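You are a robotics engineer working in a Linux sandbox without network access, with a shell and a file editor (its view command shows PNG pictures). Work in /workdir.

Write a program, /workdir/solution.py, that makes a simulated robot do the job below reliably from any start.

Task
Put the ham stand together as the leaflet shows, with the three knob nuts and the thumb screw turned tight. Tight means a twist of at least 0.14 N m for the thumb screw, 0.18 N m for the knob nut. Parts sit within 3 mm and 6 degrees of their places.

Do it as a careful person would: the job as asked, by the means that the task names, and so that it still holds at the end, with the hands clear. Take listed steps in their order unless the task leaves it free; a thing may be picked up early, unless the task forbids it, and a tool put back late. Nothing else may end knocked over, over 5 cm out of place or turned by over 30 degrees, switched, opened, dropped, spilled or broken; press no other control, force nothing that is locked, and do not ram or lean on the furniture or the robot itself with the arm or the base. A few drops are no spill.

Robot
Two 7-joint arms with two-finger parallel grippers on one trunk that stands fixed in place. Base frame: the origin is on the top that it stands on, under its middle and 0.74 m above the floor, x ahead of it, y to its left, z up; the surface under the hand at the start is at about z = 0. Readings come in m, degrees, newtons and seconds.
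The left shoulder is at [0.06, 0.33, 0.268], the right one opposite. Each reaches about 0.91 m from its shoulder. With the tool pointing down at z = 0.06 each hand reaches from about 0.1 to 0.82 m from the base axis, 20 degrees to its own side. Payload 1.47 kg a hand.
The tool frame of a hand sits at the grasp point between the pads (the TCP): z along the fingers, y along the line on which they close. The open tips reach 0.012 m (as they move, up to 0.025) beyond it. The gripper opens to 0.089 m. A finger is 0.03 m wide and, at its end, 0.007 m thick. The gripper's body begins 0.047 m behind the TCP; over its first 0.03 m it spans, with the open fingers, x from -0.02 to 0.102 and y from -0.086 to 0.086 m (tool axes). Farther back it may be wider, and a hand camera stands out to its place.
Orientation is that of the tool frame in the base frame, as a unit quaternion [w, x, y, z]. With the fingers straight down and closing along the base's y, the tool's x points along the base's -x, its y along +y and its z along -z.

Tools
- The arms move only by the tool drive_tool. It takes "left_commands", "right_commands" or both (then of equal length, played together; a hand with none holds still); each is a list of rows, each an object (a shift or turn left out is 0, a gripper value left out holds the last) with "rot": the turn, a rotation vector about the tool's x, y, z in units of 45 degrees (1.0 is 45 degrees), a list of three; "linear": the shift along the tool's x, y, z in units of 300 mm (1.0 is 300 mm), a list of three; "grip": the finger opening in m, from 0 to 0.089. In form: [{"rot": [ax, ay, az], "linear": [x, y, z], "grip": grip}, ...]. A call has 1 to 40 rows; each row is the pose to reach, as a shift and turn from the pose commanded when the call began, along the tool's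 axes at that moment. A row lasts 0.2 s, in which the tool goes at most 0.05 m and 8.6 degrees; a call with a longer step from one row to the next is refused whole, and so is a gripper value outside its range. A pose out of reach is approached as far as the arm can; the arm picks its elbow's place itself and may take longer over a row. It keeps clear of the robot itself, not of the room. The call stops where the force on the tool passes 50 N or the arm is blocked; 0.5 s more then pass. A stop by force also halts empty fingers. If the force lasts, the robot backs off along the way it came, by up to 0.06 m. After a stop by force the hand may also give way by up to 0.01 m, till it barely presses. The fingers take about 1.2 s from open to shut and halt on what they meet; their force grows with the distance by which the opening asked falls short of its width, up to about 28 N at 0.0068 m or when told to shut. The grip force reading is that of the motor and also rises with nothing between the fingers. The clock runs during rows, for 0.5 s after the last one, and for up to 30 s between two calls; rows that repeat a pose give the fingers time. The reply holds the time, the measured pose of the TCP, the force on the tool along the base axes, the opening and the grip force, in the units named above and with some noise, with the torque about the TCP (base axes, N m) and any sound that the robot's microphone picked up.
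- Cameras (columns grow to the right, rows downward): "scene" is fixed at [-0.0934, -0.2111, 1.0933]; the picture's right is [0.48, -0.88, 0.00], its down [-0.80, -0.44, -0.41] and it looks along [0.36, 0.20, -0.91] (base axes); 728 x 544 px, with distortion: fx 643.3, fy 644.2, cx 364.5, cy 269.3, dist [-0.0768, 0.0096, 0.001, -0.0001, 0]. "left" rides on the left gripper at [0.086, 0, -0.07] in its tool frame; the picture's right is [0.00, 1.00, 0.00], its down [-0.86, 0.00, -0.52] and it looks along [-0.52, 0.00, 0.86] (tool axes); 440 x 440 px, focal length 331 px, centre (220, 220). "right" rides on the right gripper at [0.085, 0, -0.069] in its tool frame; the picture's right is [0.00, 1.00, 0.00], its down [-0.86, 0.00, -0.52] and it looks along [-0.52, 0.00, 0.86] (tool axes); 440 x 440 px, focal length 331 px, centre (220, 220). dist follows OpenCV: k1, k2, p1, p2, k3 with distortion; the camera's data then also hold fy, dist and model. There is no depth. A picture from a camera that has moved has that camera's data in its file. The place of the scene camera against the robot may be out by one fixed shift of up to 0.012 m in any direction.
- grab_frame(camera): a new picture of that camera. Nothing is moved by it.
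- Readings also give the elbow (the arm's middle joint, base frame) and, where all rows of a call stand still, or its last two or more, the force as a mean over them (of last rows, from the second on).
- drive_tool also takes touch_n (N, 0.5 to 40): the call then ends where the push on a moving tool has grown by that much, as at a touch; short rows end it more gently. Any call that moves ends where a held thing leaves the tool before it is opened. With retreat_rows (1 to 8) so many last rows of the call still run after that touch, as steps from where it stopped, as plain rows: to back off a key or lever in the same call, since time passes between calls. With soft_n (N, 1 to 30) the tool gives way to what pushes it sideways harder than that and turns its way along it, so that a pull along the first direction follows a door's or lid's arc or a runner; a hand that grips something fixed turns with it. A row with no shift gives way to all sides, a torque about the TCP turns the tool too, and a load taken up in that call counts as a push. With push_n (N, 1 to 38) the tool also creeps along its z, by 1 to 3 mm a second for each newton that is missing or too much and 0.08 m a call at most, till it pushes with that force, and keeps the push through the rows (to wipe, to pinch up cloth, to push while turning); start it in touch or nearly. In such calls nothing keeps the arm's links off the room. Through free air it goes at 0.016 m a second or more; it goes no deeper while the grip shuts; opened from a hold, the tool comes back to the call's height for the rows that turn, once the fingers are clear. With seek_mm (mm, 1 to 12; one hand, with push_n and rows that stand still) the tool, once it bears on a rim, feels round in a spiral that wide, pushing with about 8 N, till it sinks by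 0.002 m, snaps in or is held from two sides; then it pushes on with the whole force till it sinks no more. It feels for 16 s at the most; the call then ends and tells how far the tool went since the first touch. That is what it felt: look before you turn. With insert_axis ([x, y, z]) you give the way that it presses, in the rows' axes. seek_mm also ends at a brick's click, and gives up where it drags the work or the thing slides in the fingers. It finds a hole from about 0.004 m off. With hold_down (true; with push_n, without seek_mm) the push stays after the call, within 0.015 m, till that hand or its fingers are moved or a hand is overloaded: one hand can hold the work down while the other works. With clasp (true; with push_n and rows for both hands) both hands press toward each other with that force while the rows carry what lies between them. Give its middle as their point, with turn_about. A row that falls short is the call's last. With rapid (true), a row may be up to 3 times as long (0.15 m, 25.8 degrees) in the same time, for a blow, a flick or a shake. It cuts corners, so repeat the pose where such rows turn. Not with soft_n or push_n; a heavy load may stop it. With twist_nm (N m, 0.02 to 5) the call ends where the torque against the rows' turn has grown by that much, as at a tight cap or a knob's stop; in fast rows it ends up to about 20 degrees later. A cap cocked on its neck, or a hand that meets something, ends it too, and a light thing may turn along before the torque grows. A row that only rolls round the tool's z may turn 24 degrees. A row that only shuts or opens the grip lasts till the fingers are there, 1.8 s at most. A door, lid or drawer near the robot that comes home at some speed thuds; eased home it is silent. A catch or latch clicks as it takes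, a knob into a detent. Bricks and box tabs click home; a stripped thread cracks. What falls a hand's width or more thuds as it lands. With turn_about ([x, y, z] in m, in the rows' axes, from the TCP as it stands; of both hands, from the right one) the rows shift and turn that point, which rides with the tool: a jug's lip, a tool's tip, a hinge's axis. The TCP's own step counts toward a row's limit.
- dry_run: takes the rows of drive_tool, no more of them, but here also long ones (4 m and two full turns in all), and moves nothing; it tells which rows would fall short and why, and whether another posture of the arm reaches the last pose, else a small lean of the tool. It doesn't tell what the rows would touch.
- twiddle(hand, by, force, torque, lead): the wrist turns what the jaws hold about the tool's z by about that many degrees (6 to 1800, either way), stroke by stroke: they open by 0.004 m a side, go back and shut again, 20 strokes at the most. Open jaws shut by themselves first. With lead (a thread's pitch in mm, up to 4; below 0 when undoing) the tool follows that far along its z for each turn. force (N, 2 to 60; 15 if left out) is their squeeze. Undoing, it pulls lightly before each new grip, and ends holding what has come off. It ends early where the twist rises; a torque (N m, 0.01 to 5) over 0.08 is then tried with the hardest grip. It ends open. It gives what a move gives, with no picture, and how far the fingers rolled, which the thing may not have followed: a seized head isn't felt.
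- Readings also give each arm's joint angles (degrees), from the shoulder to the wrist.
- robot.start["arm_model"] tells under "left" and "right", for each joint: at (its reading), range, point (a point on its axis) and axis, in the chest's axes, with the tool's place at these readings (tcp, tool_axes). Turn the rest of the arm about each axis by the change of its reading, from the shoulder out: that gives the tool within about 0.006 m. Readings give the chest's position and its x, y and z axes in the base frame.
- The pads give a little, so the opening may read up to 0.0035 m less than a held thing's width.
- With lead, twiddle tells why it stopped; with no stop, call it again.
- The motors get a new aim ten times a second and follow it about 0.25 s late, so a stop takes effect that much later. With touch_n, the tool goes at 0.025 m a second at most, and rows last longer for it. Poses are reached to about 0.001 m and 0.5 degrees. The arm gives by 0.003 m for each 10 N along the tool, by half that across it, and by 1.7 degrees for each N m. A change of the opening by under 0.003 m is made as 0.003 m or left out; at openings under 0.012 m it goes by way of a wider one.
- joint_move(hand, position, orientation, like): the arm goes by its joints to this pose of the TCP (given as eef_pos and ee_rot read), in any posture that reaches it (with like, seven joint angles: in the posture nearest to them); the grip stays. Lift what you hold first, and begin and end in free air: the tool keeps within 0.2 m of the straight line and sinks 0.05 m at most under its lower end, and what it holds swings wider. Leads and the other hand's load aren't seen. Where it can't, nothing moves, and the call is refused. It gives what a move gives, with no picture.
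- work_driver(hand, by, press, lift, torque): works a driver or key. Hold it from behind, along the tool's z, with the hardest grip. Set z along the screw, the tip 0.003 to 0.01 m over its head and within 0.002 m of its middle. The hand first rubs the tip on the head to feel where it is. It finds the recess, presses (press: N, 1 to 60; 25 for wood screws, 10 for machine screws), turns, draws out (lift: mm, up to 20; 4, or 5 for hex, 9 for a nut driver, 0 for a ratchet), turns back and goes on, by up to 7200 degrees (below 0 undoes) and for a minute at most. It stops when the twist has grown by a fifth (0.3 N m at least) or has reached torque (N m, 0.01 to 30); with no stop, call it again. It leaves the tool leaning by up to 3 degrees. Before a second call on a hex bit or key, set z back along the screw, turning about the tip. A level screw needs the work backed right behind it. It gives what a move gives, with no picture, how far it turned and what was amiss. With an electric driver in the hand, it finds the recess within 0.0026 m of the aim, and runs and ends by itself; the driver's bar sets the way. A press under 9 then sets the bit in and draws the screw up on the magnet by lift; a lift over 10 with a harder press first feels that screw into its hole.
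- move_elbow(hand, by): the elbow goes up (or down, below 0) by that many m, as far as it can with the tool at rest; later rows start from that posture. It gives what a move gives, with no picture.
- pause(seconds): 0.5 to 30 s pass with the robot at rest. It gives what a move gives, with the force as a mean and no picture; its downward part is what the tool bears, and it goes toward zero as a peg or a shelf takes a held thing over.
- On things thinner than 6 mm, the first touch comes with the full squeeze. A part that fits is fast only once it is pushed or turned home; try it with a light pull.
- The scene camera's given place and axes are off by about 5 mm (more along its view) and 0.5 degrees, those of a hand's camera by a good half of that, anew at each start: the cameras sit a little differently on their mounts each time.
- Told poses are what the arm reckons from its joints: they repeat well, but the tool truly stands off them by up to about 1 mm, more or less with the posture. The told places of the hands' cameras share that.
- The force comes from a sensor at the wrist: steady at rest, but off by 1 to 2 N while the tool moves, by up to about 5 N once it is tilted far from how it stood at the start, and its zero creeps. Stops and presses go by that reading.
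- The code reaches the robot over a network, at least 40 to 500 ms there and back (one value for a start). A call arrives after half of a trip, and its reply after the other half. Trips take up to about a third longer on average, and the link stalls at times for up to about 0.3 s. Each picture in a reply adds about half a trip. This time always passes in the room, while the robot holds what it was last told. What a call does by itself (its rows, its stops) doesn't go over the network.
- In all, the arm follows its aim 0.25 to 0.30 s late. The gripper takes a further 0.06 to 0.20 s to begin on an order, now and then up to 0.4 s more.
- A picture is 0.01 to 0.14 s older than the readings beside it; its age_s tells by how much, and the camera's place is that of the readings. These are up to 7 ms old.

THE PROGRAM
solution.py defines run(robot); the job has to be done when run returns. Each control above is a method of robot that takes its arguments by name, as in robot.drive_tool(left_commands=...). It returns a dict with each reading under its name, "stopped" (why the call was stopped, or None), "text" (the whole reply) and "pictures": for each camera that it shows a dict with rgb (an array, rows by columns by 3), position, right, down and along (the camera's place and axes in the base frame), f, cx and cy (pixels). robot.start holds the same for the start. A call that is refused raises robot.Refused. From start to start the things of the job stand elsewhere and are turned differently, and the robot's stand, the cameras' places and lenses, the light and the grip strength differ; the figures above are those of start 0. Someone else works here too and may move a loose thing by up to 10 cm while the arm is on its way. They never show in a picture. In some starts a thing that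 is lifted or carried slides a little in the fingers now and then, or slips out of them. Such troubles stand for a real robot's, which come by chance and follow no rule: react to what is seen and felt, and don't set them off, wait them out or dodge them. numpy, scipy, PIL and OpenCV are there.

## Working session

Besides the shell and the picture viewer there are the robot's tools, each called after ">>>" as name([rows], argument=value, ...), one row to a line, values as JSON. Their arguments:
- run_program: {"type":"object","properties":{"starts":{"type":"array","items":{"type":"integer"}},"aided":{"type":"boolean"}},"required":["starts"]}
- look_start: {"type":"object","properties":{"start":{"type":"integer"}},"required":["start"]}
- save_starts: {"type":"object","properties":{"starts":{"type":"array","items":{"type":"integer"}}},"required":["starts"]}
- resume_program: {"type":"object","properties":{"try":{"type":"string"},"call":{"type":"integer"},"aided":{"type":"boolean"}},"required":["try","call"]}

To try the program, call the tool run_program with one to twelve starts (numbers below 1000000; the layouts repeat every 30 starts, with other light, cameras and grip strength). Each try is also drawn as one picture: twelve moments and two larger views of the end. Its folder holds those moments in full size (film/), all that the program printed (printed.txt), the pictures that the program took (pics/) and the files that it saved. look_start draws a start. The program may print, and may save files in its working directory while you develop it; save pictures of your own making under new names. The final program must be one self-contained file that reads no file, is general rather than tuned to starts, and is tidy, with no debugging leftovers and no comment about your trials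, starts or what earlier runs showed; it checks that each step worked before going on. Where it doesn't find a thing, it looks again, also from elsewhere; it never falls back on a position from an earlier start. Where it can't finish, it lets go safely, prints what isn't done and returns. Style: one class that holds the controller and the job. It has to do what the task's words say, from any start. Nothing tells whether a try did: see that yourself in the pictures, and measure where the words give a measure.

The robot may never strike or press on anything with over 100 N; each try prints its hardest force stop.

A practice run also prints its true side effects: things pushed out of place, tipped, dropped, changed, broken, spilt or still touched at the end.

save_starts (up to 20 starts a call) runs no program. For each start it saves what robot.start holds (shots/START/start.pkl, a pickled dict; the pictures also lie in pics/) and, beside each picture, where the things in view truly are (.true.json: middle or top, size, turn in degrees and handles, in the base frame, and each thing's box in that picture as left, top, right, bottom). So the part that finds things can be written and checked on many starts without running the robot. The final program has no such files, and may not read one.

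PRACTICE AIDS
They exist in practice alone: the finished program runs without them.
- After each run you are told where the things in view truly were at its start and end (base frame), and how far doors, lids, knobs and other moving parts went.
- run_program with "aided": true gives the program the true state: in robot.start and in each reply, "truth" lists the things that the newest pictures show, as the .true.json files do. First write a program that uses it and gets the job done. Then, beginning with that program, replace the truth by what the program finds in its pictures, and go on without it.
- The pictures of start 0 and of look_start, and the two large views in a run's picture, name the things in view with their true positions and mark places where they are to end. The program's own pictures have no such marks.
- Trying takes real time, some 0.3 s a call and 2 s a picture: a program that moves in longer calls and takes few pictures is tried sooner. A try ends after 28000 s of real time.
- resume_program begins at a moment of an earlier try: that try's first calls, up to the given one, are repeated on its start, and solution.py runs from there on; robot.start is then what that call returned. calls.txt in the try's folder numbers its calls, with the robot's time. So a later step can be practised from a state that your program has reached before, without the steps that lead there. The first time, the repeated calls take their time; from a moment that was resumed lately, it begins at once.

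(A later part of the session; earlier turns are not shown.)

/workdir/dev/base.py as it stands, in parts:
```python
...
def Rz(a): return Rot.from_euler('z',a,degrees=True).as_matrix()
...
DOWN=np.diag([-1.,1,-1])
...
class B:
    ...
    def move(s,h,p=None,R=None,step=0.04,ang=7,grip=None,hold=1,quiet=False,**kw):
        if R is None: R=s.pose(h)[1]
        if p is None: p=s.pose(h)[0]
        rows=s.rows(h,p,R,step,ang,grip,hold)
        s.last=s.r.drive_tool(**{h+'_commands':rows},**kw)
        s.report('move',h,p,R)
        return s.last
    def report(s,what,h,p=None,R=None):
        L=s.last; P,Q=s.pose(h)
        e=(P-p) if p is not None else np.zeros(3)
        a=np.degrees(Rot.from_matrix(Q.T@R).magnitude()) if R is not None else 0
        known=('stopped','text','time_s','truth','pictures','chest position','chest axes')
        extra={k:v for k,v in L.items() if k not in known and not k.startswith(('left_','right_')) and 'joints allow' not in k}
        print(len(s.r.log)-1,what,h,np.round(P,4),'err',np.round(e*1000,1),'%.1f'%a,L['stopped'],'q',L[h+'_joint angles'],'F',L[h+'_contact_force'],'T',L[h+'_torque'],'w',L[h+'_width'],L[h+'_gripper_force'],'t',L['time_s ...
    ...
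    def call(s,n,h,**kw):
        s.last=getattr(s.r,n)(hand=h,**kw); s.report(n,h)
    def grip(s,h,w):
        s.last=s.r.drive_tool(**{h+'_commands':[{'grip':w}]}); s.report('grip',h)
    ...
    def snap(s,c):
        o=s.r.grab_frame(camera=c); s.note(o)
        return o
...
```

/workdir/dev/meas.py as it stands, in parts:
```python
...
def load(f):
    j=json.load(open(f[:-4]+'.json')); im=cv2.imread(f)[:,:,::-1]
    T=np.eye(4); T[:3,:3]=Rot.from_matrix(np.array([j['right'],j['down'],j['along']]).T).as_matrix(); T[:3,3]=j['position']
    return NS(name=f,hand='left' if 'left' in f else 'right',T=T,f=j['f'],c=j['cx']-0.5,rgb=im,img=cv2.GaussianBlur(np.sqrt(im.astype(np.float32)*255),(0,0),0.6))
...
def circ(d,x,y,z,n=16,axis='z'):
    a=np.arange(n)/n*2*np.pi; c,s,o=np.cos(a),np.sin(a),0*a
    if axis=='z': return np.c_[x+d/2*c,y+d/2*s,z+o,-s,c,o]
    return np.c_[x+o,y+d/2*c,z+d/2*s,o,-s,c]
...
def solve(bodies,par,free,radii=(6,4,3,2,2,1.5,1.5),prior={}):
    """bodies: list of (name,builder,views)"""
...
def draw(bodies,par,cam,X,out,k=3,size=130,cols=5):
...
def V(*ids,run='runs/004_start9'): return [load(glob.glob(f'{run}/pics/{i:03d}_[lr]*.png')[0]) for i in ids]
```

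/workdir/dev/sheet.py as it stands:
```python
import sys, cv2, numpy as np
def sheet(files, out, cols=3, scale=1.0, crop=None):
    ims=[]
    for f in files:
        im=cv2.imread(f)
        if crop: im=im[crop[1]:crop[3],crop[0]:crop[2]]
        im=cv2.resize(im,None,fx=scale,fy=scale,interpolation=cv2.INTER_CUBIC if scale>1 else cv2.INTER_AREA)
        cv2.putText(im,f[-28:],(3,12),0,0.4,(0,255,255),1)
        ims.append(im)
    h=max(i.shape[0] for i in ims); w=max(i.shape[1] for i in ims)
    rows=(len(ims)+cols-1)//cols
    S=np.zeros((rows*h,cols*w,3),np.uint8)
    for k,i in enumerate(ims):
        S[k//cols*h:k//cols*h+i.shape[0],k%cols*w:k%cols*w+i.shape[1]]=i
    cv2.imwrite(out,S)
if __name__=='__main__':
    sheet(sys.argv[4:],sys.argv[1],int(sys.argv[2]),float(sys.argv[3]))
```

```bash
cd /workdir; d=$(ls -d runs/* | tail -1); cut -c1-330 $d/printed.txt | grep -v '^right_\|^chest' | sed 's/ q \[[^]]*\]//' | head -120;  fs=($(ls $d/pics/*left.png | tail -n +2)); python3 dev/sheet.py tmp/a.png 5 0.8 ${fs[@]}
```

```text
1 move left [0.4731 0.4433 0.1602] err [0.1 0.7 0.2] 0.2 None F [0.0, 0.0, -0.1] T [-0.01, -0.01, 0.0] w 0.0887 0.1 t 2.4 {'wall': 13.1}
   2 grab_frame 1.1
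3 move left [0.473  0.4416 0.0819] err [-0.  -1.  -0.1] 0.4 None F [0.1, -0.1, 0.1] T [0.02, 0.0, -0.01] w 0.0499 0.0 t 3.9 {'wall': 3.3}
4 move left [0.473  0.443  0.0819] err [-0.   0.4 -0.1] 0.2 None F [0.0, -0.2, -0.1] T [0.03, 0.0, 0.0] w 0.0499 0.0 t 5.0 {'wall': 2.3}
   5 grab_frame 0.8
6 grip left [0.473  0.443  0.0818] err [0. 0. 0.] 0.0 None F [-0.5, -0.4, 0.4] T [-0.05, 0.16, -0.01] w 0.0299 27.2 t 6.9 {'wall': 5.5}
   7 grab_frame 1.0
8 move left [0.4725 0.4423 0.1606] err [-0.5 -0.3  0.6] 0.2 None F [0.2, 0.0, -2.1] T [0.0, 0.03, 0.0] w 0.0299 26.6 t 8.2 {'wall': 3.7}
   9 grab_frame 1.0
10 move left [0.2785 0.3073 0.1595] err [-0.5  1.6 -0.5] 0.3 None F [0.1, 0.0, -2.1] T [0.0, 0.0, 0.0] w 0.0299 26.8 t 10.4 {'wall': 6.2}
11 move left [0.279  0.3052 0.1305] err [ 0.  -0.5  0.5] 0.3 None F [0.0, 0.0, -2.1] T [0.01, 0.0, 0.0] w 0.0299 27.3 t 11.7 {'wall': 4.4}
12 move left [0.2789 0.3051 0.1299] err [-0.1 -0.6 -0.1] 0.3 None F [0.0, 0.0, -1.9] T [-0.01, 0.0, 0.0] w 0.0299 27.5 t 12.7 {'wall': 2.7}
   13 grab_frame 0.9
14 move left [0.2794 0.306  0.1083] err [0.4 0.3 3.3] 0.3 stopped in row 8 (left hand): the force on the tool changed by as much as was asked; the commanded pose now lies on the row's line, as far along as the tool got F [0.1, 0.0, -1.9] T [0.0, 0.03, 0.0] w 0.0299 27.2 t 15.0 {'stop
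   15 grab_frame 0.8
16 grip left [0.2794 0.306  0.1083] err [0. 0. 0.] 0.0 None F [-0.1, 0.0, 0.0] T [0.0, -0.02, 0.0] w 0.0597 0.1 t 16.5 {'wall': 3.3}
17 move left [0.2793 0.3061 0.2003] err [0.3 0.4 0.3] 0.1 None F [0.0, 0.0, -0.1] T [0.01, 0.0, 0.0] w 0.0597 0.2 t 17.9 {'wall': 3.6}
   18 grab_frame 0.8
19 move left [0.4366 0.0798 0.198 ] err [-8.5 19.2 -2. ] 5.0 None F [-8.7, 15.7, -0.9] T [-2.02, -1.2, 0.36] w 0.0592 0.1 t 20.3 {'left hand out of reach, approached as far as the arm can': 'row 8 (row 8: the arm would meet the other arm; short by 0.017 m and 3.0 degrees)', 'wall': 5.1
20 move left [0.4368 0.08   0.1981] err [-8.3 19.4 98.1] 5.2 None F [-8.3, 15.2, -1.1] T [-1.93, -1.14, 0.35] w 0.0592 0.0 t 21.1 {'left hand out of reach, approached as far as the arm can': 'row 1 (row 1: the arm would meet the other arm; short by 0.033 m and 2.0 degrees)', 'wall': 2.
   21 grab_frame 0.8
22 move left [0.4366 0.0798 0.1984] err [ -8.5  19.2 168.4] 5.3 None F [-8.2, 15.0, -0.7] T [-2.05, -1.17, 0.35] w 0.0505 0.0 t 22.6 {'left hand out of reach, approached as far as the arm can': 'row 1 (row 1: the arm would meet the other arm; short by 0.034 m and 1.0 degrees)', 'wall':
23 move left [0.4366 0.0798 0.1985] err [ -8.5  19.2 168.5] 5.3 None F [-8.1, 15.0, -0.6] T [-2.05, -1.16, 0.34] w 0.0505 0.1 t 23.5 {'left hand out of reach, approached as far as the arm can': 'row 1 (row 1: the arm would meet the other arm; short by 0.034 m and 1.0 degrees)', 'wall':
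   24 grab_frame 0.8
25 grip left [0.4362 0.0795 0.1981] err [0. 0. 0.] 0.0 None F [-8.0, 14.8, -0.3] T [-2.04, -1.13, 0.34] w 0.0203 0.1 t 25.1 {'wall': 3.1}
   26 grab_frame 0.9
27 move left [0.4362 0.0795 0.1981] err [-8.9 18.9 38.1] 5.3 None F [-7.9, 14.8, -0.4] T [-2.03, -1.12, 0.34] w 0.0203 0.1 t 26.0 {'left hand out of reach, approached as far as the arm can': 'row 1 (row 1: the arm would meet the other arm; short by 0.022 m and 3.0 degrees)', 'wall': 2.
   28 grab_frame 0.9
29 move left [0.3415 0.3041 0.1779] err [ 2.5 -1.5 17.9] 3.9 None F [-0.1, 0.0, -0.1] T [0.0, -0.01, -0.01] w 0.0203 0.1 t 29.2 {'wall': 6.8}
30 move left [0.3384 0.3054 0.0793] err [-0.6 -0.2  0.3] 0.6 None F [-0.2, 0.1, -0.1] T [-0.02, -0.03, 0.0] w 0.0203 0.0 t 30.8 {'wall': 4.5}
31 move left [0.3392 0.3058 0.0792] err [0.2 0.2 0.2] 0.2 None F [0.1, 0.0, -0.1] T [0.01, 0.01, 0.0] w 0.0203 0.2 t 31.8 {'wall': 2.6}
   32 grab_frame 0.9
33 move left [0.3385 0.3056 0.0602] err [-0.5  0.  -0.8] 0.2 None F [0.0, 0.0, -0.1] T [0.0, -0.01, 0.01] w 0.0203 0.0 t 34.1 {'wall': 5.8}
   34 grab_frame 1.0
time_s: 34.1
left_eef_pos: [0.3385, 0.3056, 0.0602]
left_ee_rot: [0.0, 0.966, -0.259, 0.002]
left_contact_force: [0.0, 0.0, -0.1]
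left_torque: [0.0, -0.01, 0.01]
left_width: 0.0203
left_gripper_force: 0.0
left_joint angles: [8.5, -17.3, -4.0, 167.0, -2.5, 30.1, -23.2]
left_elbow: [0.0239, 0.3392, 0.5629]
left joints allow a turn about the tool's z of: [190.0, -240.0]
35 twiddle left [0.3376 0.3046 0.0676] err [0. 0. 0.] 0.0 the grip shut on nothing F [0.2, -0.5, 0.5] T [-0.02, 0.03, 0.03] w 0.0 22.7 t 61.7 {'fingers rolled': 99.0, 'strokes': 3, 'wall': 108.4}
   36 grab_frame 1.7
   37 grab_frame 1.9
time_s: 61.7
left_eef_pos: [0.3376, 0.3046, 0.0676]
left_ee_rot: [-0.001, 0.768, -0.64, -0.001]
left_contact_force: [0.2, -0.5, 0.5]
left_mean force: [1.34, -0.76, 1.98]
left_torque: [-0.02, 0.03, 0.03]
left_width: 0.0
left_gripper_force: 22.7
left_joint angles: [16.0, -19.4, -12.5, 166.6, -7.8, 32.7, -68.9]
left_elbow: [0.0158, 0.354, 0.561]
fingers rolled: 99.0
strokes: 3
stopped: the grip shut on nothing
[{'name': 'knob nut', 'centre': [0.126, 0.152, 0.01], 'size': [0.031, 0.031, 0.019], 'yaw': 79.0, 'tilt': 0, 'foot_top_z': [0.0, 0.019]}, {'name': 'knob nut', 'centre': [0.451, 0.166, 0.01], 'size': [0.031, 0.031, 0.019], 'yaw': -171.0, 'tilt': 0, 'foot_top_z': [0.0, 0.019]}, {'name': 'knob nut', 'centre': [0.444, 0.06, 0.01], '
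38 twiddle left [0.338  0.3045 0.0677] err [0. 0. 0.] 0.0 the jaws are shut, and hold nothing F [0.3, -0.4, 0.1] T [-0.02, 0.02, 0.03] w 0.0 23.0 t 64.1 {'fingers rolled': 0.0, 'strokes': 0, 'wall': 9.6}
   39 grab_frame 0.9
   40 grab_frame 1.8
time_s: 64.1
left_eef_pos: [0.338, 0.3045, 0.0677]
left_ee_rot: [-0.001, 0.768, -0.64, -0.001]
left_contact_force: [0.3, -0.4, 0.1]
left_mean force: [0.28, -0.39, 0.12]
left_torque: [-0.02, 0.02, 0.03]
left_width: 0.0
left_gripper_force: 23.0
left_joint angles: [16.0, -19.4, -12.5, 166.5, -7.7, 32.7, -68.9]
left_elbow: [0.0158, 0.354, 0.561]
fingers rolled: 0.0
strokes: 0
stopped: the jaws are shut, and hold nothing
[{'name': 'knob nut', 'centre': [0.126, 0.152, 0.01], 'size': [0.031, 0.031, 0.019], 'yaw': 79.0, 'tilt': 0, 'foot_top_z': [0.0, 0.019]}, {'name': 'knob nut', 'centre': [0.451, 0.166, 0.01], 'size': [0.031, 0.031, 0.019], 'yaw': -171.0, 'tilt': 0, 'foot_top_z': [0.0, 0.019]}, {'name': 'knob nut', 'centre': [0.444, 0.06, 0.01], '
```

View /workdir/tmp/a.png

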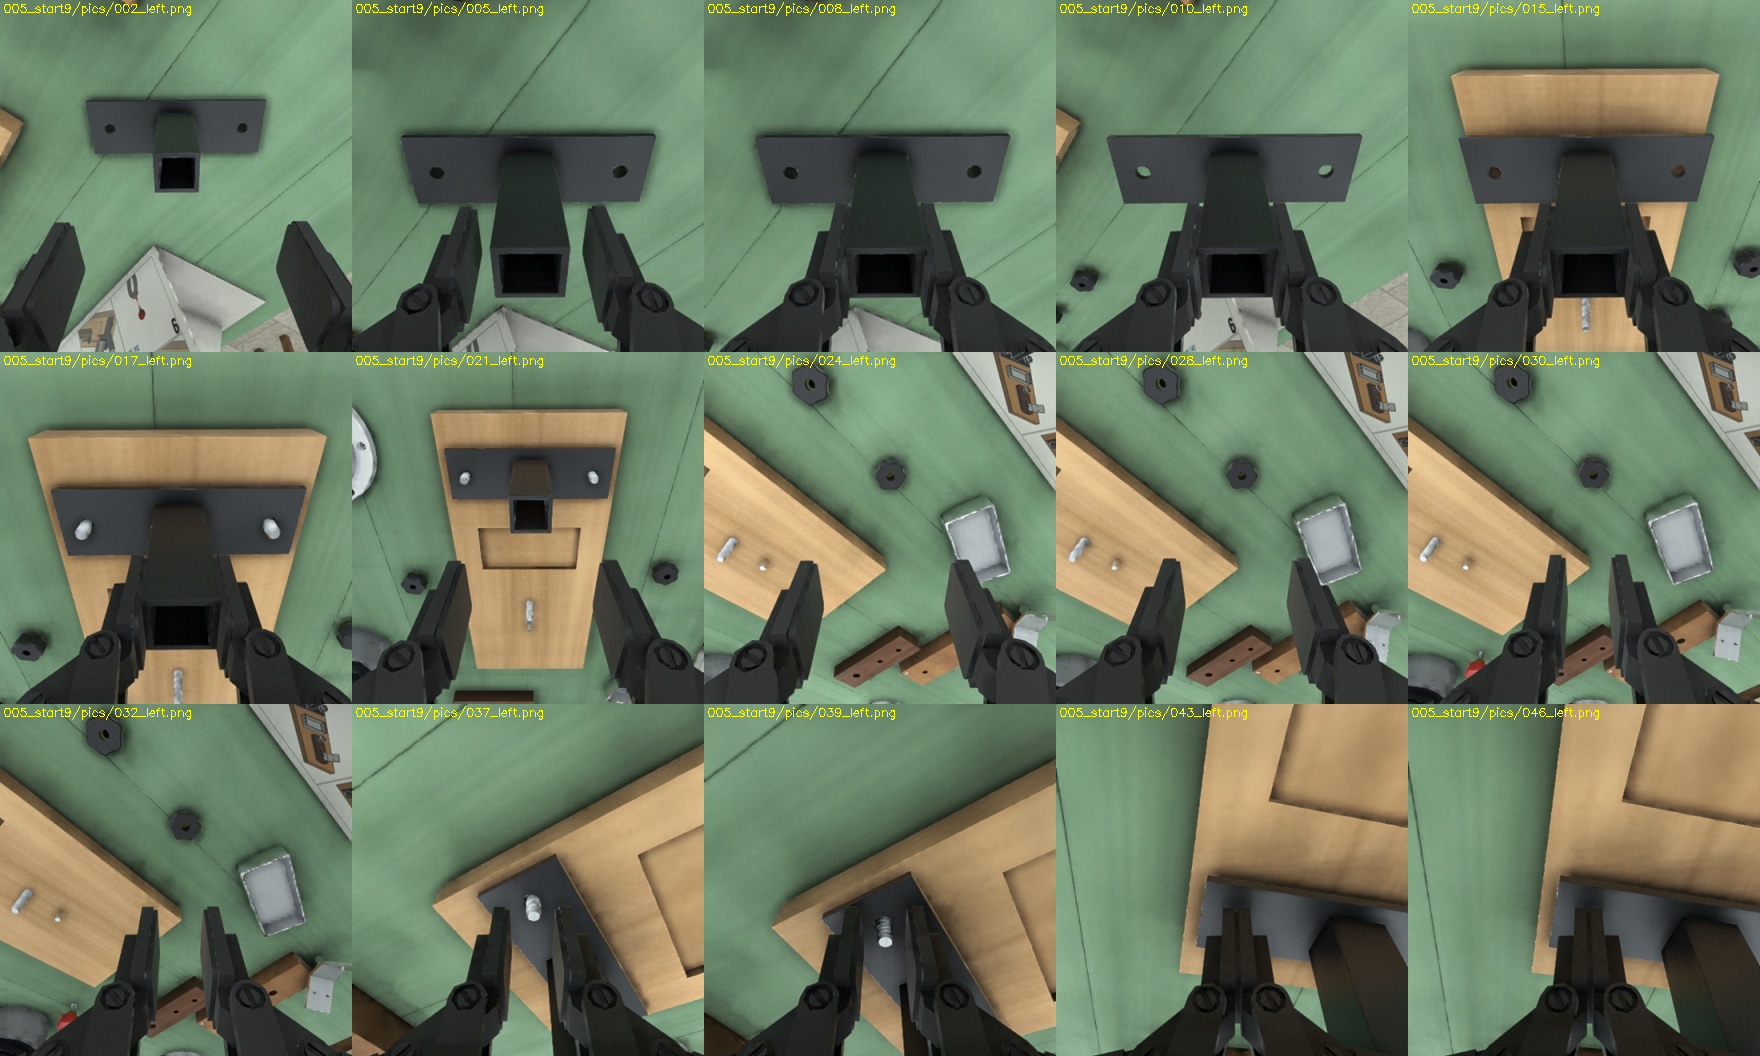

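```bash
cd /workdir; cat > dev/e4.py <<'E'
def main(b):
    h='left'
    D=lambda y:Rz(y)@DOWN
    def fine(p,R,**k):
        b.move(h,p,R,hold=2,**k); b.move(h,p,R,hold=1)
    def nuts(): print([(t['centre'],t['yaw'],t['tilt']) for t in b.last.get('truth',[]) if 'nut' in t['name']])
    b.move('right',[0.3,-0.35,0.33],D(0))
    bo=np.array([0.27862,0.17075,0]); Rb=Rz(-90.15)
    n=np.array([0.44513,0.0606,0]); ny=162.4-300
    b.move(h,n+[0,0,0.2],D(ny))
    b.move(h,n+[0,0,0.1],D(ny),grip=0.05); b.snap(h)
    fine(n+[0,0,0.031],D(ny),grip=0.05); b.snap(h)
    b.grip(h,0.02); b.snap(h)
    b.move(h,n+[0,0,0.16],D(ny)); b.snap(h)
    s=bo+Rb@[-0.135,0.06,0]
    b.move(h,s+[0,0,0.16],D(-210))
    fine(s+[0,0,0.031+0.043+0.006],D(-210)); b.snap(h)
    b.move(h,s+[0,0,0.031+0.031],D(-210),step=0.003,touch_n=3); o=b.snap(h); print([t for t in o['truth'] if 'nut' in t['name']])
    for by in(180,360):
        b.call('twiddle',h,by=by,lead=1.25,torque=0.25); o=b.snap(h)
        print([t for t in o['truth'] if 'nut' in t['name']])
E
cat dev/base.py dev/e4.py > solution.py
```

```text
(no output)
```

>>> resume_program(try="005_start9", call=17, aided=true)

```text
start 9: the program ran to its end; ended at 73 s after 21 calls; force stops 0; side effects: ham column is still touched; picture: runs/006_start9/film.png
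truly, at the start (base frame, m): ham stand board middle [0.278, 0.17, 0.029], turned -90.0 degrees; column middle [0.472, 0.442, 0.043], turned 129.0 degrees; square arm middle [0.255, 0.525, 0.067], turned -90.0 degrees; hoop middle [0.34, 0.525, 0.063], turned -90.0 degrees; cradle block middle [0.208, -0.159, 0.01], turned 179.0 degrees; swivel cradle middle [0.44, -0.248, 0.031], turned 113.0 degrees; drip dish middle [0.458, -0.081, 0.012], turned 161.0 degrees; knob nut middle [0.126, 0.152, 0.01], turned 79.0 degrees; knob nut middle [0.451, 0.166, 0.01], turned -171.0 degrees; knob nut middle [0.444, 0.06, 0.01], turned 162.0 degrees; thumb screw middle [0.104, -0.038, 0.019], turned -78.0 degrees; leaflet middle [0.65, 0.103, 0.133], turned -87.0 degrees
truly, at the end (base frame, m): ham stand board middle [0.277, 0.171, 0.029], turned -90.0 degrees; column middle [0.277, 0.314, 0.073], turned 90.0 degrees; cradle block middle [0.208, -0.159, 0.01], turned 179.0 degrees; swivel cradle middle [0.44, -0.248, 0.031], turned 113.0 degrees; drip dish middle [0.458, -0.081, 0.012], turned 161.0 degrees; knob nut middle [0.126, 0.152, 0.01], turned 79.0 degrees; knob nut middle [0.451, 0.166, 0.01], turned -171.0 degrees; knob nut middle [0.517, 0.126, 0.01], turned 162.0 degrees; thumb screw middle [0.104, -0.038, 0.019], turned -78.0 degrees; leaflet middle [0.65, 0.103, 0.133], turned -87.0 degrees
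1, 0.0, 0.0] T [0.0, -0.01, 0.0] w 0.0197 0.2 t 33.9 {'wall': 6.8}
13 move left [0.3389 0.3057 0.0804] err [-0.1  0.1  0.4] 0.2 None q [7.2, -21.7, -2.7, 165.9, -1.5, 35.7, -24.1] F [-0.1, 0.1, -0.1] T [-0.03, -0.01, 0.0] w 0.0197 0.2 t 35.3 {'wall': 3.2}
14 move left [0.3392 0.3055 0.0793] err [ 0.2 -0.1 -0.7] 0.3 None q [7.1, -21.2, -2.2, 165.7, -1.9, 35.7, -23.5] F [0.1, 0.0, 0.0] T [0.0, 0.01, 0.0] w 0.0197 0.1 t 36.4 {'wall': 3.1}
   15 grab_frame 1.0
16 move left [0.3387 0.3057 0.0624] err [-0.3  0.1  0.4] 0.2 None q [7.3, -17.7, -2.8, 166.7, -1.4, 30.9, -24.2] F [0.1, 0.1, -0.2] T [-0.02, 0.01, 0.01] w 0.0197 0.1 t 38.5 {'wall': 5.0}
   17 grab_frame 1.1
[{'name': 'knob nut', 'centre': [0.126, 0.152, 0.01], 'size': [0.031, 0.031, 0.019], 'yaw': 79.0, 'tilt': 0, 'foot_top_z': [0.0, 0.019]}, {'name': 'knob nut', 'centre': [0.451, 0.166, 0.01], 'size': [0.031, 0.031, 0.019], 'yaw': -171.0, 'tilt': 0, 'foot_top_z': [0.0, 0.019]}, {'name': 'knob nut', 'centre': [0.517, 0.126, 0.01], 'size': [0.031, 0.031, 0.019], 'yaw': 162.0, 'tilt': 0, 'foot_top_z': [0.0, 0.019]}]
18 twiddle left [0.3386 0.3045 0.0641] err [0. 0. 0.] 0.0 the twist at the wrist rose to the torque asked for q [15.4, -17.9, -11.4, 166.0, -7.3, 32.4, -70.5] F [0.2, -0.9, 1.3] T [0.0, 0.03, 0.06] w 0.0139 0.0 t 55.9 {'fingers rolled': 83.0, 'strokes': 2, 'wall': 79.1}
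   19 grab_frame 2.0
[{'name': 'knob nut', 'centre': [0.126, 0.152, 0.01], 'size': [0.031, 0.031, 0.019], 'yaw': 79.0, 'tilt': 0, 'foot_top_z': [0.0, 0.019]}, {'name': 'knob nut', 'centre': [0.451, 0.166, 0.01], 'size': [0.031, 0.031, 0.019], 'yaw': -171.0, 'tilt': 0, 'foot_top_z': [0.0, 0.019]}, {'name': 'knob nut', 'centre': [0.517, 0.126, 0.01], 'size': [0.031, 0.031, 0.019], 'yaw': 162.0, 'tilt': 0, 'foot_top_z': [0.0, 0.019]}]
20 twiddle left [0.3386 0.3041 0.0655] err [0. 0. 0.] 0.0 the twist at the wrist rose to the torque asked for q [15.7, -17.7, -11.0, 165.3, -8.9, 33.8, -72.7] F [0.4, -0.4, 0.3] T [-0.01, 0.04, 0.03] w 0.0139 0.1 t 72.9 {'fingers rolled': 1.0, 'strokes': 2, 'wall': 79.0}
   21 grab_frame 1.8
[{'name': 'knob nut', 'centre': [0.126, 0.152, 0.01], 'size': [0.031, 0.031, 0.019], 'yaw': 79.0, 'tilt': 0, 'foot_top_z': [0.0, 0.019]}, {'name': 'knob nut', 'centre': [0.451, 0.166, 0.01], 'size': [0.031, 0.031, 0.019], 'yaw': -171.0, 'tilt': 0, 'foot_top_z': [0.0, 0.019]}, {'name': 'knob nut', 'centre': [0.517, 0.126, 0.01], 'size': [0.031, 0.031, 0.019], 'yaw': 162.0, 'tilt': 0, 'foot_top_z': [0.0, 0.019]}]
```

```bash
cd /workdir; d=$(ls -d runs/* | tail -1); cut -c1-530 $d/printed.txt | grep -v '^right_\|^chest' | sed 's/ q \[[^]]*\]//' | head -120;  fs=($(ls $d/pics/*left.png | tail -n 9)); python3 dev/sheet.py tmp/a.png 5 0.8 ${fs[@]}
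```

```text
1 move right [ 0.2996 -0.35    0.3295] err [-0.4  0.  -0.5] 0.1 None F [0.4, -0.1, -0.1] T [0.03, 0.06, 0.01] w 0.0887 0.0 t 20.8 {'wall': 7.8}
2 move left [0.4452 0.0597 0.2002] err [ 0.1 -0.9  0.2] 0.2 None F [0.2, -0.2, 0.0] T [0.01, 0.03, 0.0] w 0.0597 0.0 t 23.3 {'wall': 7.0}
3 move left [0.445  0.0609 0.0995] err [-0.1  0.3 -0.5] 0.1 None F [0.0, 0.0, 0.0] T [0.0, 0.0, 0.0] w 0.0496 0.0 t 24.9 {'wall': 5.7}
   4 grab_frame 1.0
5 move left [0.4454 0.0603 0.0312] err [ 0.3 -0.3  0.2] 0.5 None F [-0.1, 0.0, 0.0] T [-0.01, -0.02, 0.01] w 0.0496 0.0 t 26.5 {'wall': 5.8}
6 move left [0.4455 0.0603 0.0312] err [ 0.4 -0.3  0.2] 0.2 None F [0.0, 0.0, -0.2] T [0.01, 0.0, 0.0] w 0.0496 0.0 t 27.5 {'wall': 3.1}
   7 grab_frame 1.0
8 grip left [0.4455 0.0603 0.0312] err [0. 0. 0.] 0.0 None F [0.0, 0.2, -0.1] T [-0.02, 0.0, 0.0] w 0.0197 0.1 t 29.0 {'wall': 5.0}
   9 grab_frame 1.6
10 move left [0.4447 0.0605 0.16  ] err [-0.4 -0.1  0. ] 0.1 None F [0.0, 0.1, -0.3] T [-0.01, -0.01, 0.0] w 0.0197 0.0 t 30.8 {'wall': 4.5}
   11 grab_frame 0.9
12 move left [0.3388 0.3056 0.1594] err [-0.2  0.  -0.6] 0.2 None F [-0.1, 0.0, 0.0] T [0.0, -0.01, 0.0] w 0.0197 0.2 t 33.9 {'wall': 6.8}
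13 move left [0.3389 0.3057 0.0804] err [-0.1  0.1  0.4] 0.2 None F [-0.1, 0.1, -0.1] T [-0.03, -0.01, 0.0] w 0.0197 0.2 t 35.3 {'wall': 3.2}
14 move left [0.3392 0.3055 0.0793] err [ 0.2 -0.1 -0.7] 0.3 None F [0.1, 0.0, 0.0] T [0.0, 0.01, 0.0] w 0.0197 0.1 t 36.4 {'wall': 3.1}
   15 grab_frame 1.0
16 move left [0.3387 0.3057 0.0624] err [-0.3  0.1  0.4] 0.2 None F [0.1, 0.1, -0.2] T [-0.02, 0.01, 0.01] w 0.0197 0.1 t 38.5 {'wall': 5.0}
   17 grab_frame 1.1
[{'name': 'knob nut', 'centre': [0.126, 0.152, 0.01], 'size': [0.031, 0.031, 0.019], 'yaw': 79.0, 'tilt': 0, 'foot_top_z': [0.0, 0.019]}, {'name': 'knob nut', 'centre': [0.451, 0.166, 0.01], 'size': [0.031, 0.031, 0.019], 'yaw': -171.0, 'tilt': 0, 'foot_top_z': [0.0, 0.019]}, {'name': 'knob nut', 'centre': [0.517, 0.126, 0.01], 'size': [0.031, 0.031, 0.019], 'yaw': 162.0, 'tilt': 0, 'foot_top_z': [0.0, 0.019]}]
18 twiddle left [0.3386 0.3045 0.0641] err [0. 0. 0.] 0.0 the twist at the wrist rose to the torque asked for F [0.2, -0.9, 1.3] T [0.0, 0.03, 0.06] w 0.0139 0.0 t 55.9 {'fingers rolled': 83.0, 'strokes': 2, 'wall': 79.1}
   19 grab_frame 2.0
[{'name': 'knob nut', 'centre': [0.126, 0.152, 0.01], 'size': [0.031, 0.031, 0.019], 'yaw': 79.0, 'tilt': 0, 'foot_top_z': [0.0, 0.019]}, {'name': 'knob nut', 'centre': [0.451, 0.166, 0.01], 'size': [0.031, 0.031, 0.019], 'yaw': -171.0, 'tilt': 0, 'foot_top_z': [0.0, 0.019]}, {'name': 'knob nut', 'centre': [0.517, 0.126, 0.01], 'size': [0.031, 0.031, 0.019], 'yaw': 162.0, 'tilt': 0, 'foot_top_z': [0.0, 0.019]}]
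20 twiddle left [0.3386 0.3041 0.0655] err [0. 0. 0.] 0.0 the twist at the wrist rose to the torque asked for F [0.4, -0.4, 0.3] T [-0.01, 0.04, 0.03] w 0.0139 0.1 t 72.9 {'fingers rolled': 1.0, 'strokes': 2, 'wall': 79.0}
   21 grab_frame 1.8
[{'name': 'knob nut', 'centre': [0.126, 0.152, 0.01], 'size': [0.031, 0.031, 0.019], 'yaw': 79.0, 'tilt': 0, 'foot_top_z': [0.0, 0.019]}, {'name': 'knob nut', 'centre': [0.451, 0.166, 0.01], 'size': [0.031, 0.031, 0.019], 'yaw': -171.0, 'tilt': 0, 'foot_top_z': [0.0, 0.019]}, {'name': 'knob nut', 'centre': [0.517, 0.126, 0.01], 'size': [0.031, 0.031, 0.019], 'yaw': 162.0, 'tilt': 0, 'foot_top_z': [0.0, 0.019]}]
```

View /workdir/tmp/a.png

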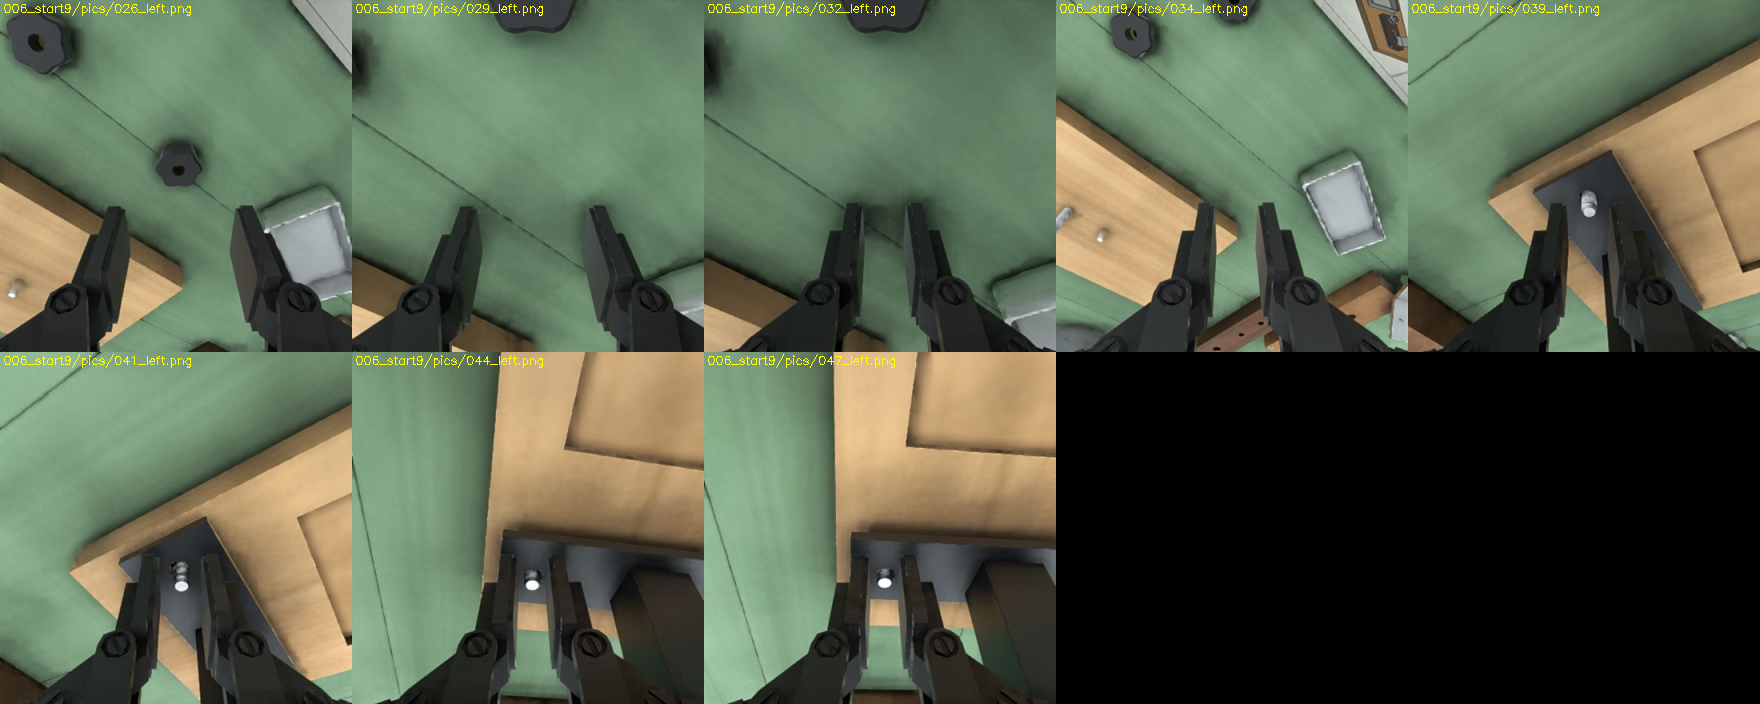

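```bash
cd /workdir; cat > dev/m3.py <<'E'
from meas import *
par=pickle.load(open('tmp/par.pkl','rb'))
def nut(p):
    a=np.arange(48)/48*2*np.pi; f=lambda a:np.c_[(p['nr']+p['na']*np.cos(6*a))*np.cos(a),(p['nr']+p['na']*np.cos(6*a))*np.sin(a),0*a+p['nh']]
    t=f(a+1e-4)-f(a); t/=np.linalg.norm(t,axis=1)[:,None]
    return np.vstack([np.c_[f(a),t],circ(p['nd'],0,0,p['nh'])]),[]
par.update(nr=.0146,na=-.001,nh=.019,nd=.0085,nutX=.452,nutY=.1666,nutA=np.radians(-171))
B=[('nut',nut,V(26,34,run='runs/006_start9')+V(88,91))]
cam,X=solve(B,par,['nutX','nutY','nutA','nr','na','nd','nh'],radii=(3,2,2,1.5))
draw(B,par,cam,X,'tmp/b.png',k=4,size=100,cols=4)
E
python3 dev/m3.py; cat > dev/e4.py <<'E'
def main(b):
    h='left'
    D=lambda y:Rz(y)@DOWN
    def fine(p,R,**k):
        b.move(h,p,R,hold=2,**k)
    bo=np.array([0.27862,0.17075,0]); Rb=Rz(-90.15)
    n=np.array([0.4520,0.1666,0]); ny=-171+90-60
    b.move(h,n+[0,0,0.08],D(ny),grip=0.05)
    fine(n+[0,0,0.032],D(ny),grip=0.05,step=0.02); b.snap(h)
    b.grip(h,0.02); b.snap(h)
    if b.last['left_width']<0.024: return
    b.move(h,n+[0,0,0.16],D(ny))
    s=bo+Rb@[-0.135,0.06,0]
    b.move(h,s+[0,0,0.12],D(-135))
    fine(s+[0,0,0.032+0.043+0.006],D(-135),step=0.02); b.snap(h)
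    b.move(h,s+[0,0,0.032+0.028],D(-135),step=0.003,touch_n=3); o=b.snap(h); print([t for t in o['truth'] if 'nut' in t['name']][1])
    for by in(360,720):
        b.call('twiddle',h,by=by,lead=1.25,torque=0.25); o=b.snap(h)
        print([t for t in o['truth'] if 'nut' in t['name']][1])
        if b.last['stopped']: break
E
cat dev/base.py dev/e4.py > solution.py
```

```text
n 241 med 0.32078748503086274
nutX=452.47 nutY=167.23 nutA=-2965.23 nr=14.74 na=-1.01 nd=8.12 nh=18.28
```

>>> resume_program(try="006_start9", call=27, aided=true)

```text
start 9: the program ran to its end; ended at 59 s after 13 calls; force stops 0; side effects: ham column is still touched; picture: runs/007_start9/film.png
truly, at the start (base frame, m): ham stand board middle [0.278, 0.17, 0.029], turned -90.0 degrees; column middle [0.472, 0.442, 0.043], turned 129.0 degrees; square arm middle [0.255, 0.525, 0.067], turned -90.0 degrees; hoop middle [0.34, 0.525, 0.063], turned -90.0 degrees; cradle block middle [0.208, -0.159, 0.01], turned 179.0 degrees; swivel cradle middle [0.44, -0.248, 0.031], turned 113.0 degrees; drip dish middle [0.458, -0.081, 0.012], turned 161.0 degrees; knob nut middle [0.126, 0.152, 0.01], turned 79.0 degrees; knob nut middle [0.451, 0.166, 0.01], turned -171.0 degrees; knob nut middle [0.444, 0.06, 0.01], turned 162.0 degrees; thumb screw middle [0.104, -0.038, 0.019], turned -78.0 degrees; leaflet middle [0.65, 0.103, 0.133], turned -87.0 degrees
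truly, at the end (base frame, m): ham stand board middle [0.274, 0.19, 0.029], turned -93.0 degrees; column middle [0.28, 0.325, 0.069], turned 87.0 degrees; hoop middle [0.34, 0.525, 0.063], turned -90.0 degrees; cradle block middle [0.208, -0.159, 0.01], turned 179.0 degrees; swivel cradle middle [0.44, -0.248, 0.031], turned 113.0 degrees; drip dish middle [0.458, -0.081, 0.012], turned 161.0 degrees; knob nut middle [0.126, 0.152, 0.01], turned 79.0 degrees; knob nut middle [0.391, 0.299, 0.01], turned 50.0 degrees; knob nut middle [0.517, 0.126, 0.01], turned 162.0 degrees; thumb screw middle [0.104, -0.038, 0.019], turned -78.0 degrees; leaflet middle [0.65, 0.103, 0.133], turned -87.0 degrees
1 move left [0.4525 0.167  0.0793] err [ 0.5  0.4 -0.7] 0.4 None q [3.3, 6.1, 19.0, 137.4, -2.9, 36.8, 63.9] F [-0.1, 0.0, -0.2] T [-0.01, -0.02, 0.0] w 0.0496 0.0 t 32.4 {'wall': 5.7}
2 move left [0.4515 0.1667 0.0324] err [-0.5  0.1  0.4] 0.4 None q [4.8, 13.3, 17.1, 138.6, -8.4, 28.7, 67.6] F [0.0, 0.0, -0.1] T [-0.01, 0.0, 0.0] w 0.0496 0.0 t 34.0 {'wall': 4.6}
   3 grab_frame 0.9
4 grip left [0.4515 0.1667 0.0325] err [0. 0. 0.] 0.0 None q [4.8, 13.2, 17.1, 138.6, -8.4, 28.7, 67.6] F [-0.2, 0.1, 0.2] T [0.0, -0.01, 0.0] w 0.0313 28.0 t 35.6 {'wall': 5.2}
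   5 grab_frame 1.0
6 move left [0.4525 0.1663 0.1599] err [ 0.5 -0.3 -0.1] 0.3 None q [3.6, -3.4, 18.9, 132.4, 1.4, 51.0, 60.8] F [0.0, 0.1, -0.3] T [-0.02, -0.01, 0.0] w 0.0313 28.1 t 37.3 {'wall': 5.5}
7 move left [0.3385 0.3057 0.1195] err [-0.5  0.1 -0.5] 0.3 None q [-1.9, -29.1, 7.7, 163.2, 5.0, 45.9, 46.1] F [0.0, 0.0, -0.3] T [0.01, 0.0, -0.01] w 0.0313 27.4 t 39.2 {'wall': 5.3}
8 move left [0.3393 0.3058 0.0808] err [ 0.3  0.2 -0.2] 0.4 None q [-2.1, -21.8, 8.0, 165.7, 5.5, 36.0, 46.1] F [0.2, 0.0, -0.2] T [0.0, 0.02, 0.01] w 0.0313 28.0 t 40.6 {'wall': 5.1}
   9 grab_frame 0.9
10 move left [0.3395 0.3057 0.0752] err [ 0.5  0.1 15.2] 0.3 stopped in row 4 (left hand): the force on the tool changed by as much as was asked; the commanded pose now lies on the row's line, as far along as the tool got q [-2.2, -20.5, 8.1, 166.0, 5.5, 34.5, 46.1] F [-0.3, 0.0, 0.2] T [-0.01, 0.01, 0.0] w 0.0313 27.4 t 42.1 {'stopped in row 4 (left hand)': "the force on the tool changed by as much as was asked; the commanded pose now lies on the row's line, as far along as the tool got", 'wall': 4.1}
   11 grab_frame 0.9
{'name': 'knob nut', 'centre': [0.339, 0.306, 0.052], 'size': [0.031, 0.031, 0.019], 'yaw': -164.0, 'tilt': 1, 'foot_top_z': [0.043, 0.062]}
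12 twiddle left [0.3415 0.3016 0.0799] err [0. 0. 0.] 0.0 the twist at the wrist rose to the torque asked for q [24.9, -21.2, -20.7, 164.2, -14.5, 37.5, -103.6] F [2.7, 0.2, 1.5] T [-0.01, 0.18, -0.05] w 0.0464 0.0 t 58.8 {'fingers rolled': 132.0, 'strokes': 3, 'wall': 64.8}
   13 grab_frame 1.5
{'name': 'knob nut', 'centre': [0.391, 0.299, 0.01], 'size': [0.031, 0.031, 0.019], 'yaw': 50.0, 'tilt': 180, 'foot_top_z': [0.0, 0.019]}
```

```bash
cd /workdir; d=$(ls -d runs/* | tail -1); cat runs/006_start9/calls.txt | tail -12;  fs=($(ls $d/pics/*left.png | tail -n 9)); python3 dev/sheet.py tmp/a.png 4 1 ${fs[@]}; cut -c1-530 $d/printed.txt | sed 's/ q \[[^]]*\]//'
```

```text
27 30.8 s drive_tool
28 30.9 s grab_frame
29 33.9 s drive_tool
30 35.3 s drive_tool
31 36.4 s drive_tool
32 36.4 s grab_frame
33 38.5 s drive_tool
34 38.6 s grab_frame
35 55.9 s twiddle
36 55.9 s grab_frame
37 72.9 s twiddle
38 73.0 s grab_frame
1 move left [0.4525 0.167  0.0793] err [ 0.5  0.4 -0.7] 0.4 None F [-0.1, 0.0, -0.2] T [-0.01, -0.02, 0.0] w 0.0496 0.0 t 32.4 {'wall': 5.7}
2 move left [0.4515 0.1667 0.0324] err [-0.5  0.1  0.4] 0.4 None F [0.0, 0.0, -0.1] T [-0.01, 0.0, 0.0] w 0.0496 0.0 t 34.0 {'wall': 4.6}
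   3 grab_frame 0.9
4 grip left [0.4515 0.1667 0.0325] err [0. 0. 0.] 0.0 None F [-0.2, 0.1, 0.2] T [0.0, -0.01, 0.0] w 0.0313 28.0 t 35.6 {'wall': 5.2}
   5 grab_frame 1.0
6 move left [0.4525 0.1663 0.1599] err [ 0.5 -0.3 -0.1] 0.3 None F [0.0, 0.1, -0.3] T [-0.02, -0.01, 0.0] w 0.0313 28.1 t 37.3 {'wall': 5.5}
7 move left [0.3385 0.3057 0.1195] err [-0.5  0.1 -0.5] 0.3 None F [0.0, 0.0, -0.3] T [0.01, 0.0, -0.01] w 0.0313 27.4 t 39.2 {'wall': 5.3}
8 move left [0.3393 0.3058 0.0808] err [ 0.3  0.2 -0.2] 0.4 None F [0.2, 0.0, -0.2] T [0.0, 0.02, 0.01] w 0.0313 28.0 t 40.6 {'wall': 5.1}
   9 grab_frame 0.9
10 move left [0.3395 0.3057 0.0752] err [ 0.5  0.1 15.2] 0.3 stopped in row 4 (left hand): the force on the tool changed by as much as was asked; the commanded pose now lies on the row's line, as far along as the tool got F [-0.3, 0.0, 0.2] T [-0.01, 0.01, 0.0] w 0.0313 27.4 t 42.1 {'stopped in row 4 (left hand)': "the force on the tool changed by as much as was asked; the commanded pose now lies on the row's line, as far along as the tool got", 'wall': 4.1}
   11 grab_frame 0.9
{'name': 'knob nut', 'centre': [0.339, 0.306, 0.052], 'size': [0.031, 0.031, 0.019], 'yaw': -164.0, 'tilt': 1, 'foot_top_z': [0.043, 0.062]}
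12 twiddle left [0.3415 0.3016 0.0799] err [0. 0. 0.] 0.0 the twist at the wrist rose to the torque asked for F [2.7, 0.2, 1.5] T [-0.01, 0.18, -0.05] w 0.0464 0.0 t 58.8 {'fingers rolled': 132.0, 'strokes': 3, 'wall': 64.8}
   13 grab_frame 1.5
{'name': 'knob nut', 'centre': [0.391, 0.299, 0.01], 'size': [0.031, 0.031, 0.019], 'yaw': 50.0, 'tilt': 180, 'foot_top_z': [0.0, 0.019]}
```

View /workdir/tmp/a.png

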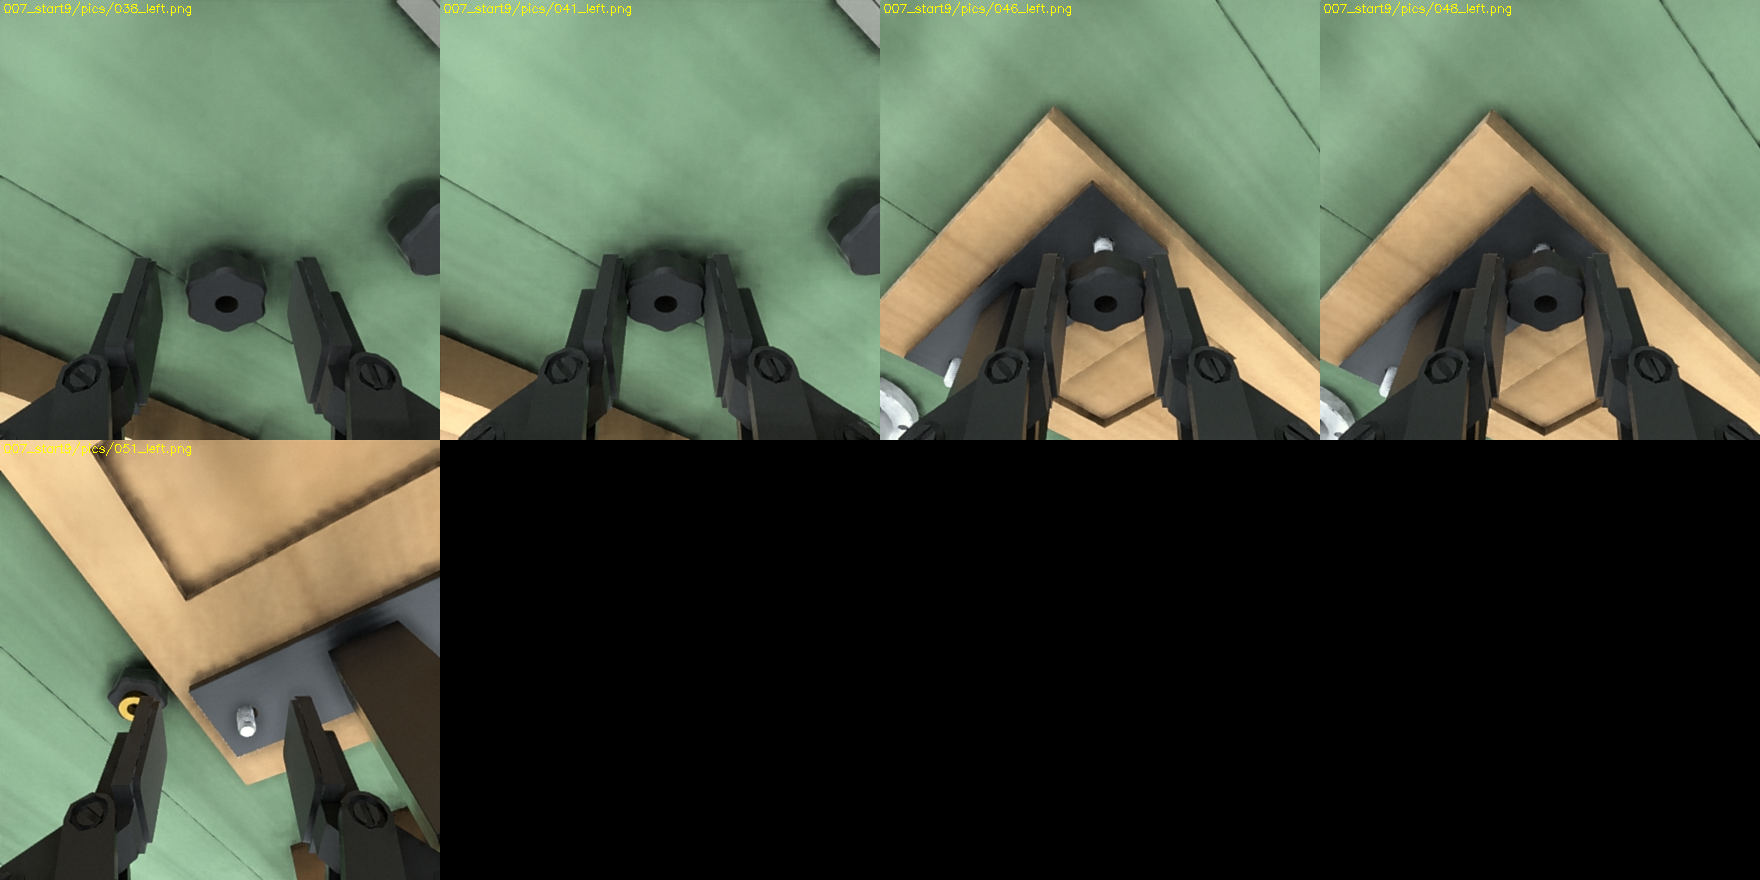

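```bash
cd /workdir; cat > dev/e5.py <<'E'
def main(b):
    h='left'
    def drive(rows,what,**k):
        b.last=b.r.drive_tool(left_commands=rows,**k); b.report(what,h)
    def roll(a0,a1,n,z=0): return [{'rot':[0,0,(a0+(a1-a0)*(k+1)/n)/45],'linear':[0,0,z/0.3]} for k in range(n)]
    def nut():
        o=b.snap(h); print([(t['centre'],t['yaw'],t['tilt'],t['foot_top_z']) for t in o['truth'] if 'nut' in t['name']][1])
    drive(roll(0,45,3),'turn',push_n=3); 
    drive(roll(0,45,3),'turn',push_n=3); nut()
    drive([{'linear':[0,0,-0.001/0.3]}]*3,'pull'); nut()
    drive([{'linear':[0,0,0.001/0.3]}]*2,'back')
    drive([{'grip':0.039}],'open'); nut()
    drive(roll(0,-90,4),'back')
    drive([{'grip':0.018}],'shut'); nut()
    for k in range(2):
        drive(roll(0,60,3),'turn',push_n=3); nut()
        drive([{'grip':0.039}]+roll(0,-60,3)+[{**roll(0,-60,1)[0],'grip':0.018}],'regrip')
E
cat dev/base.py dev/e5.py > solution.py; tail -5 runs/007_start9/calls.txt
```

```text
36 40.7 s grab_frame
37 42.1 s drive_tool
38 42.1 s grab_frame
39 58.8 s twiddle
40 58.9 s grab_frame
```

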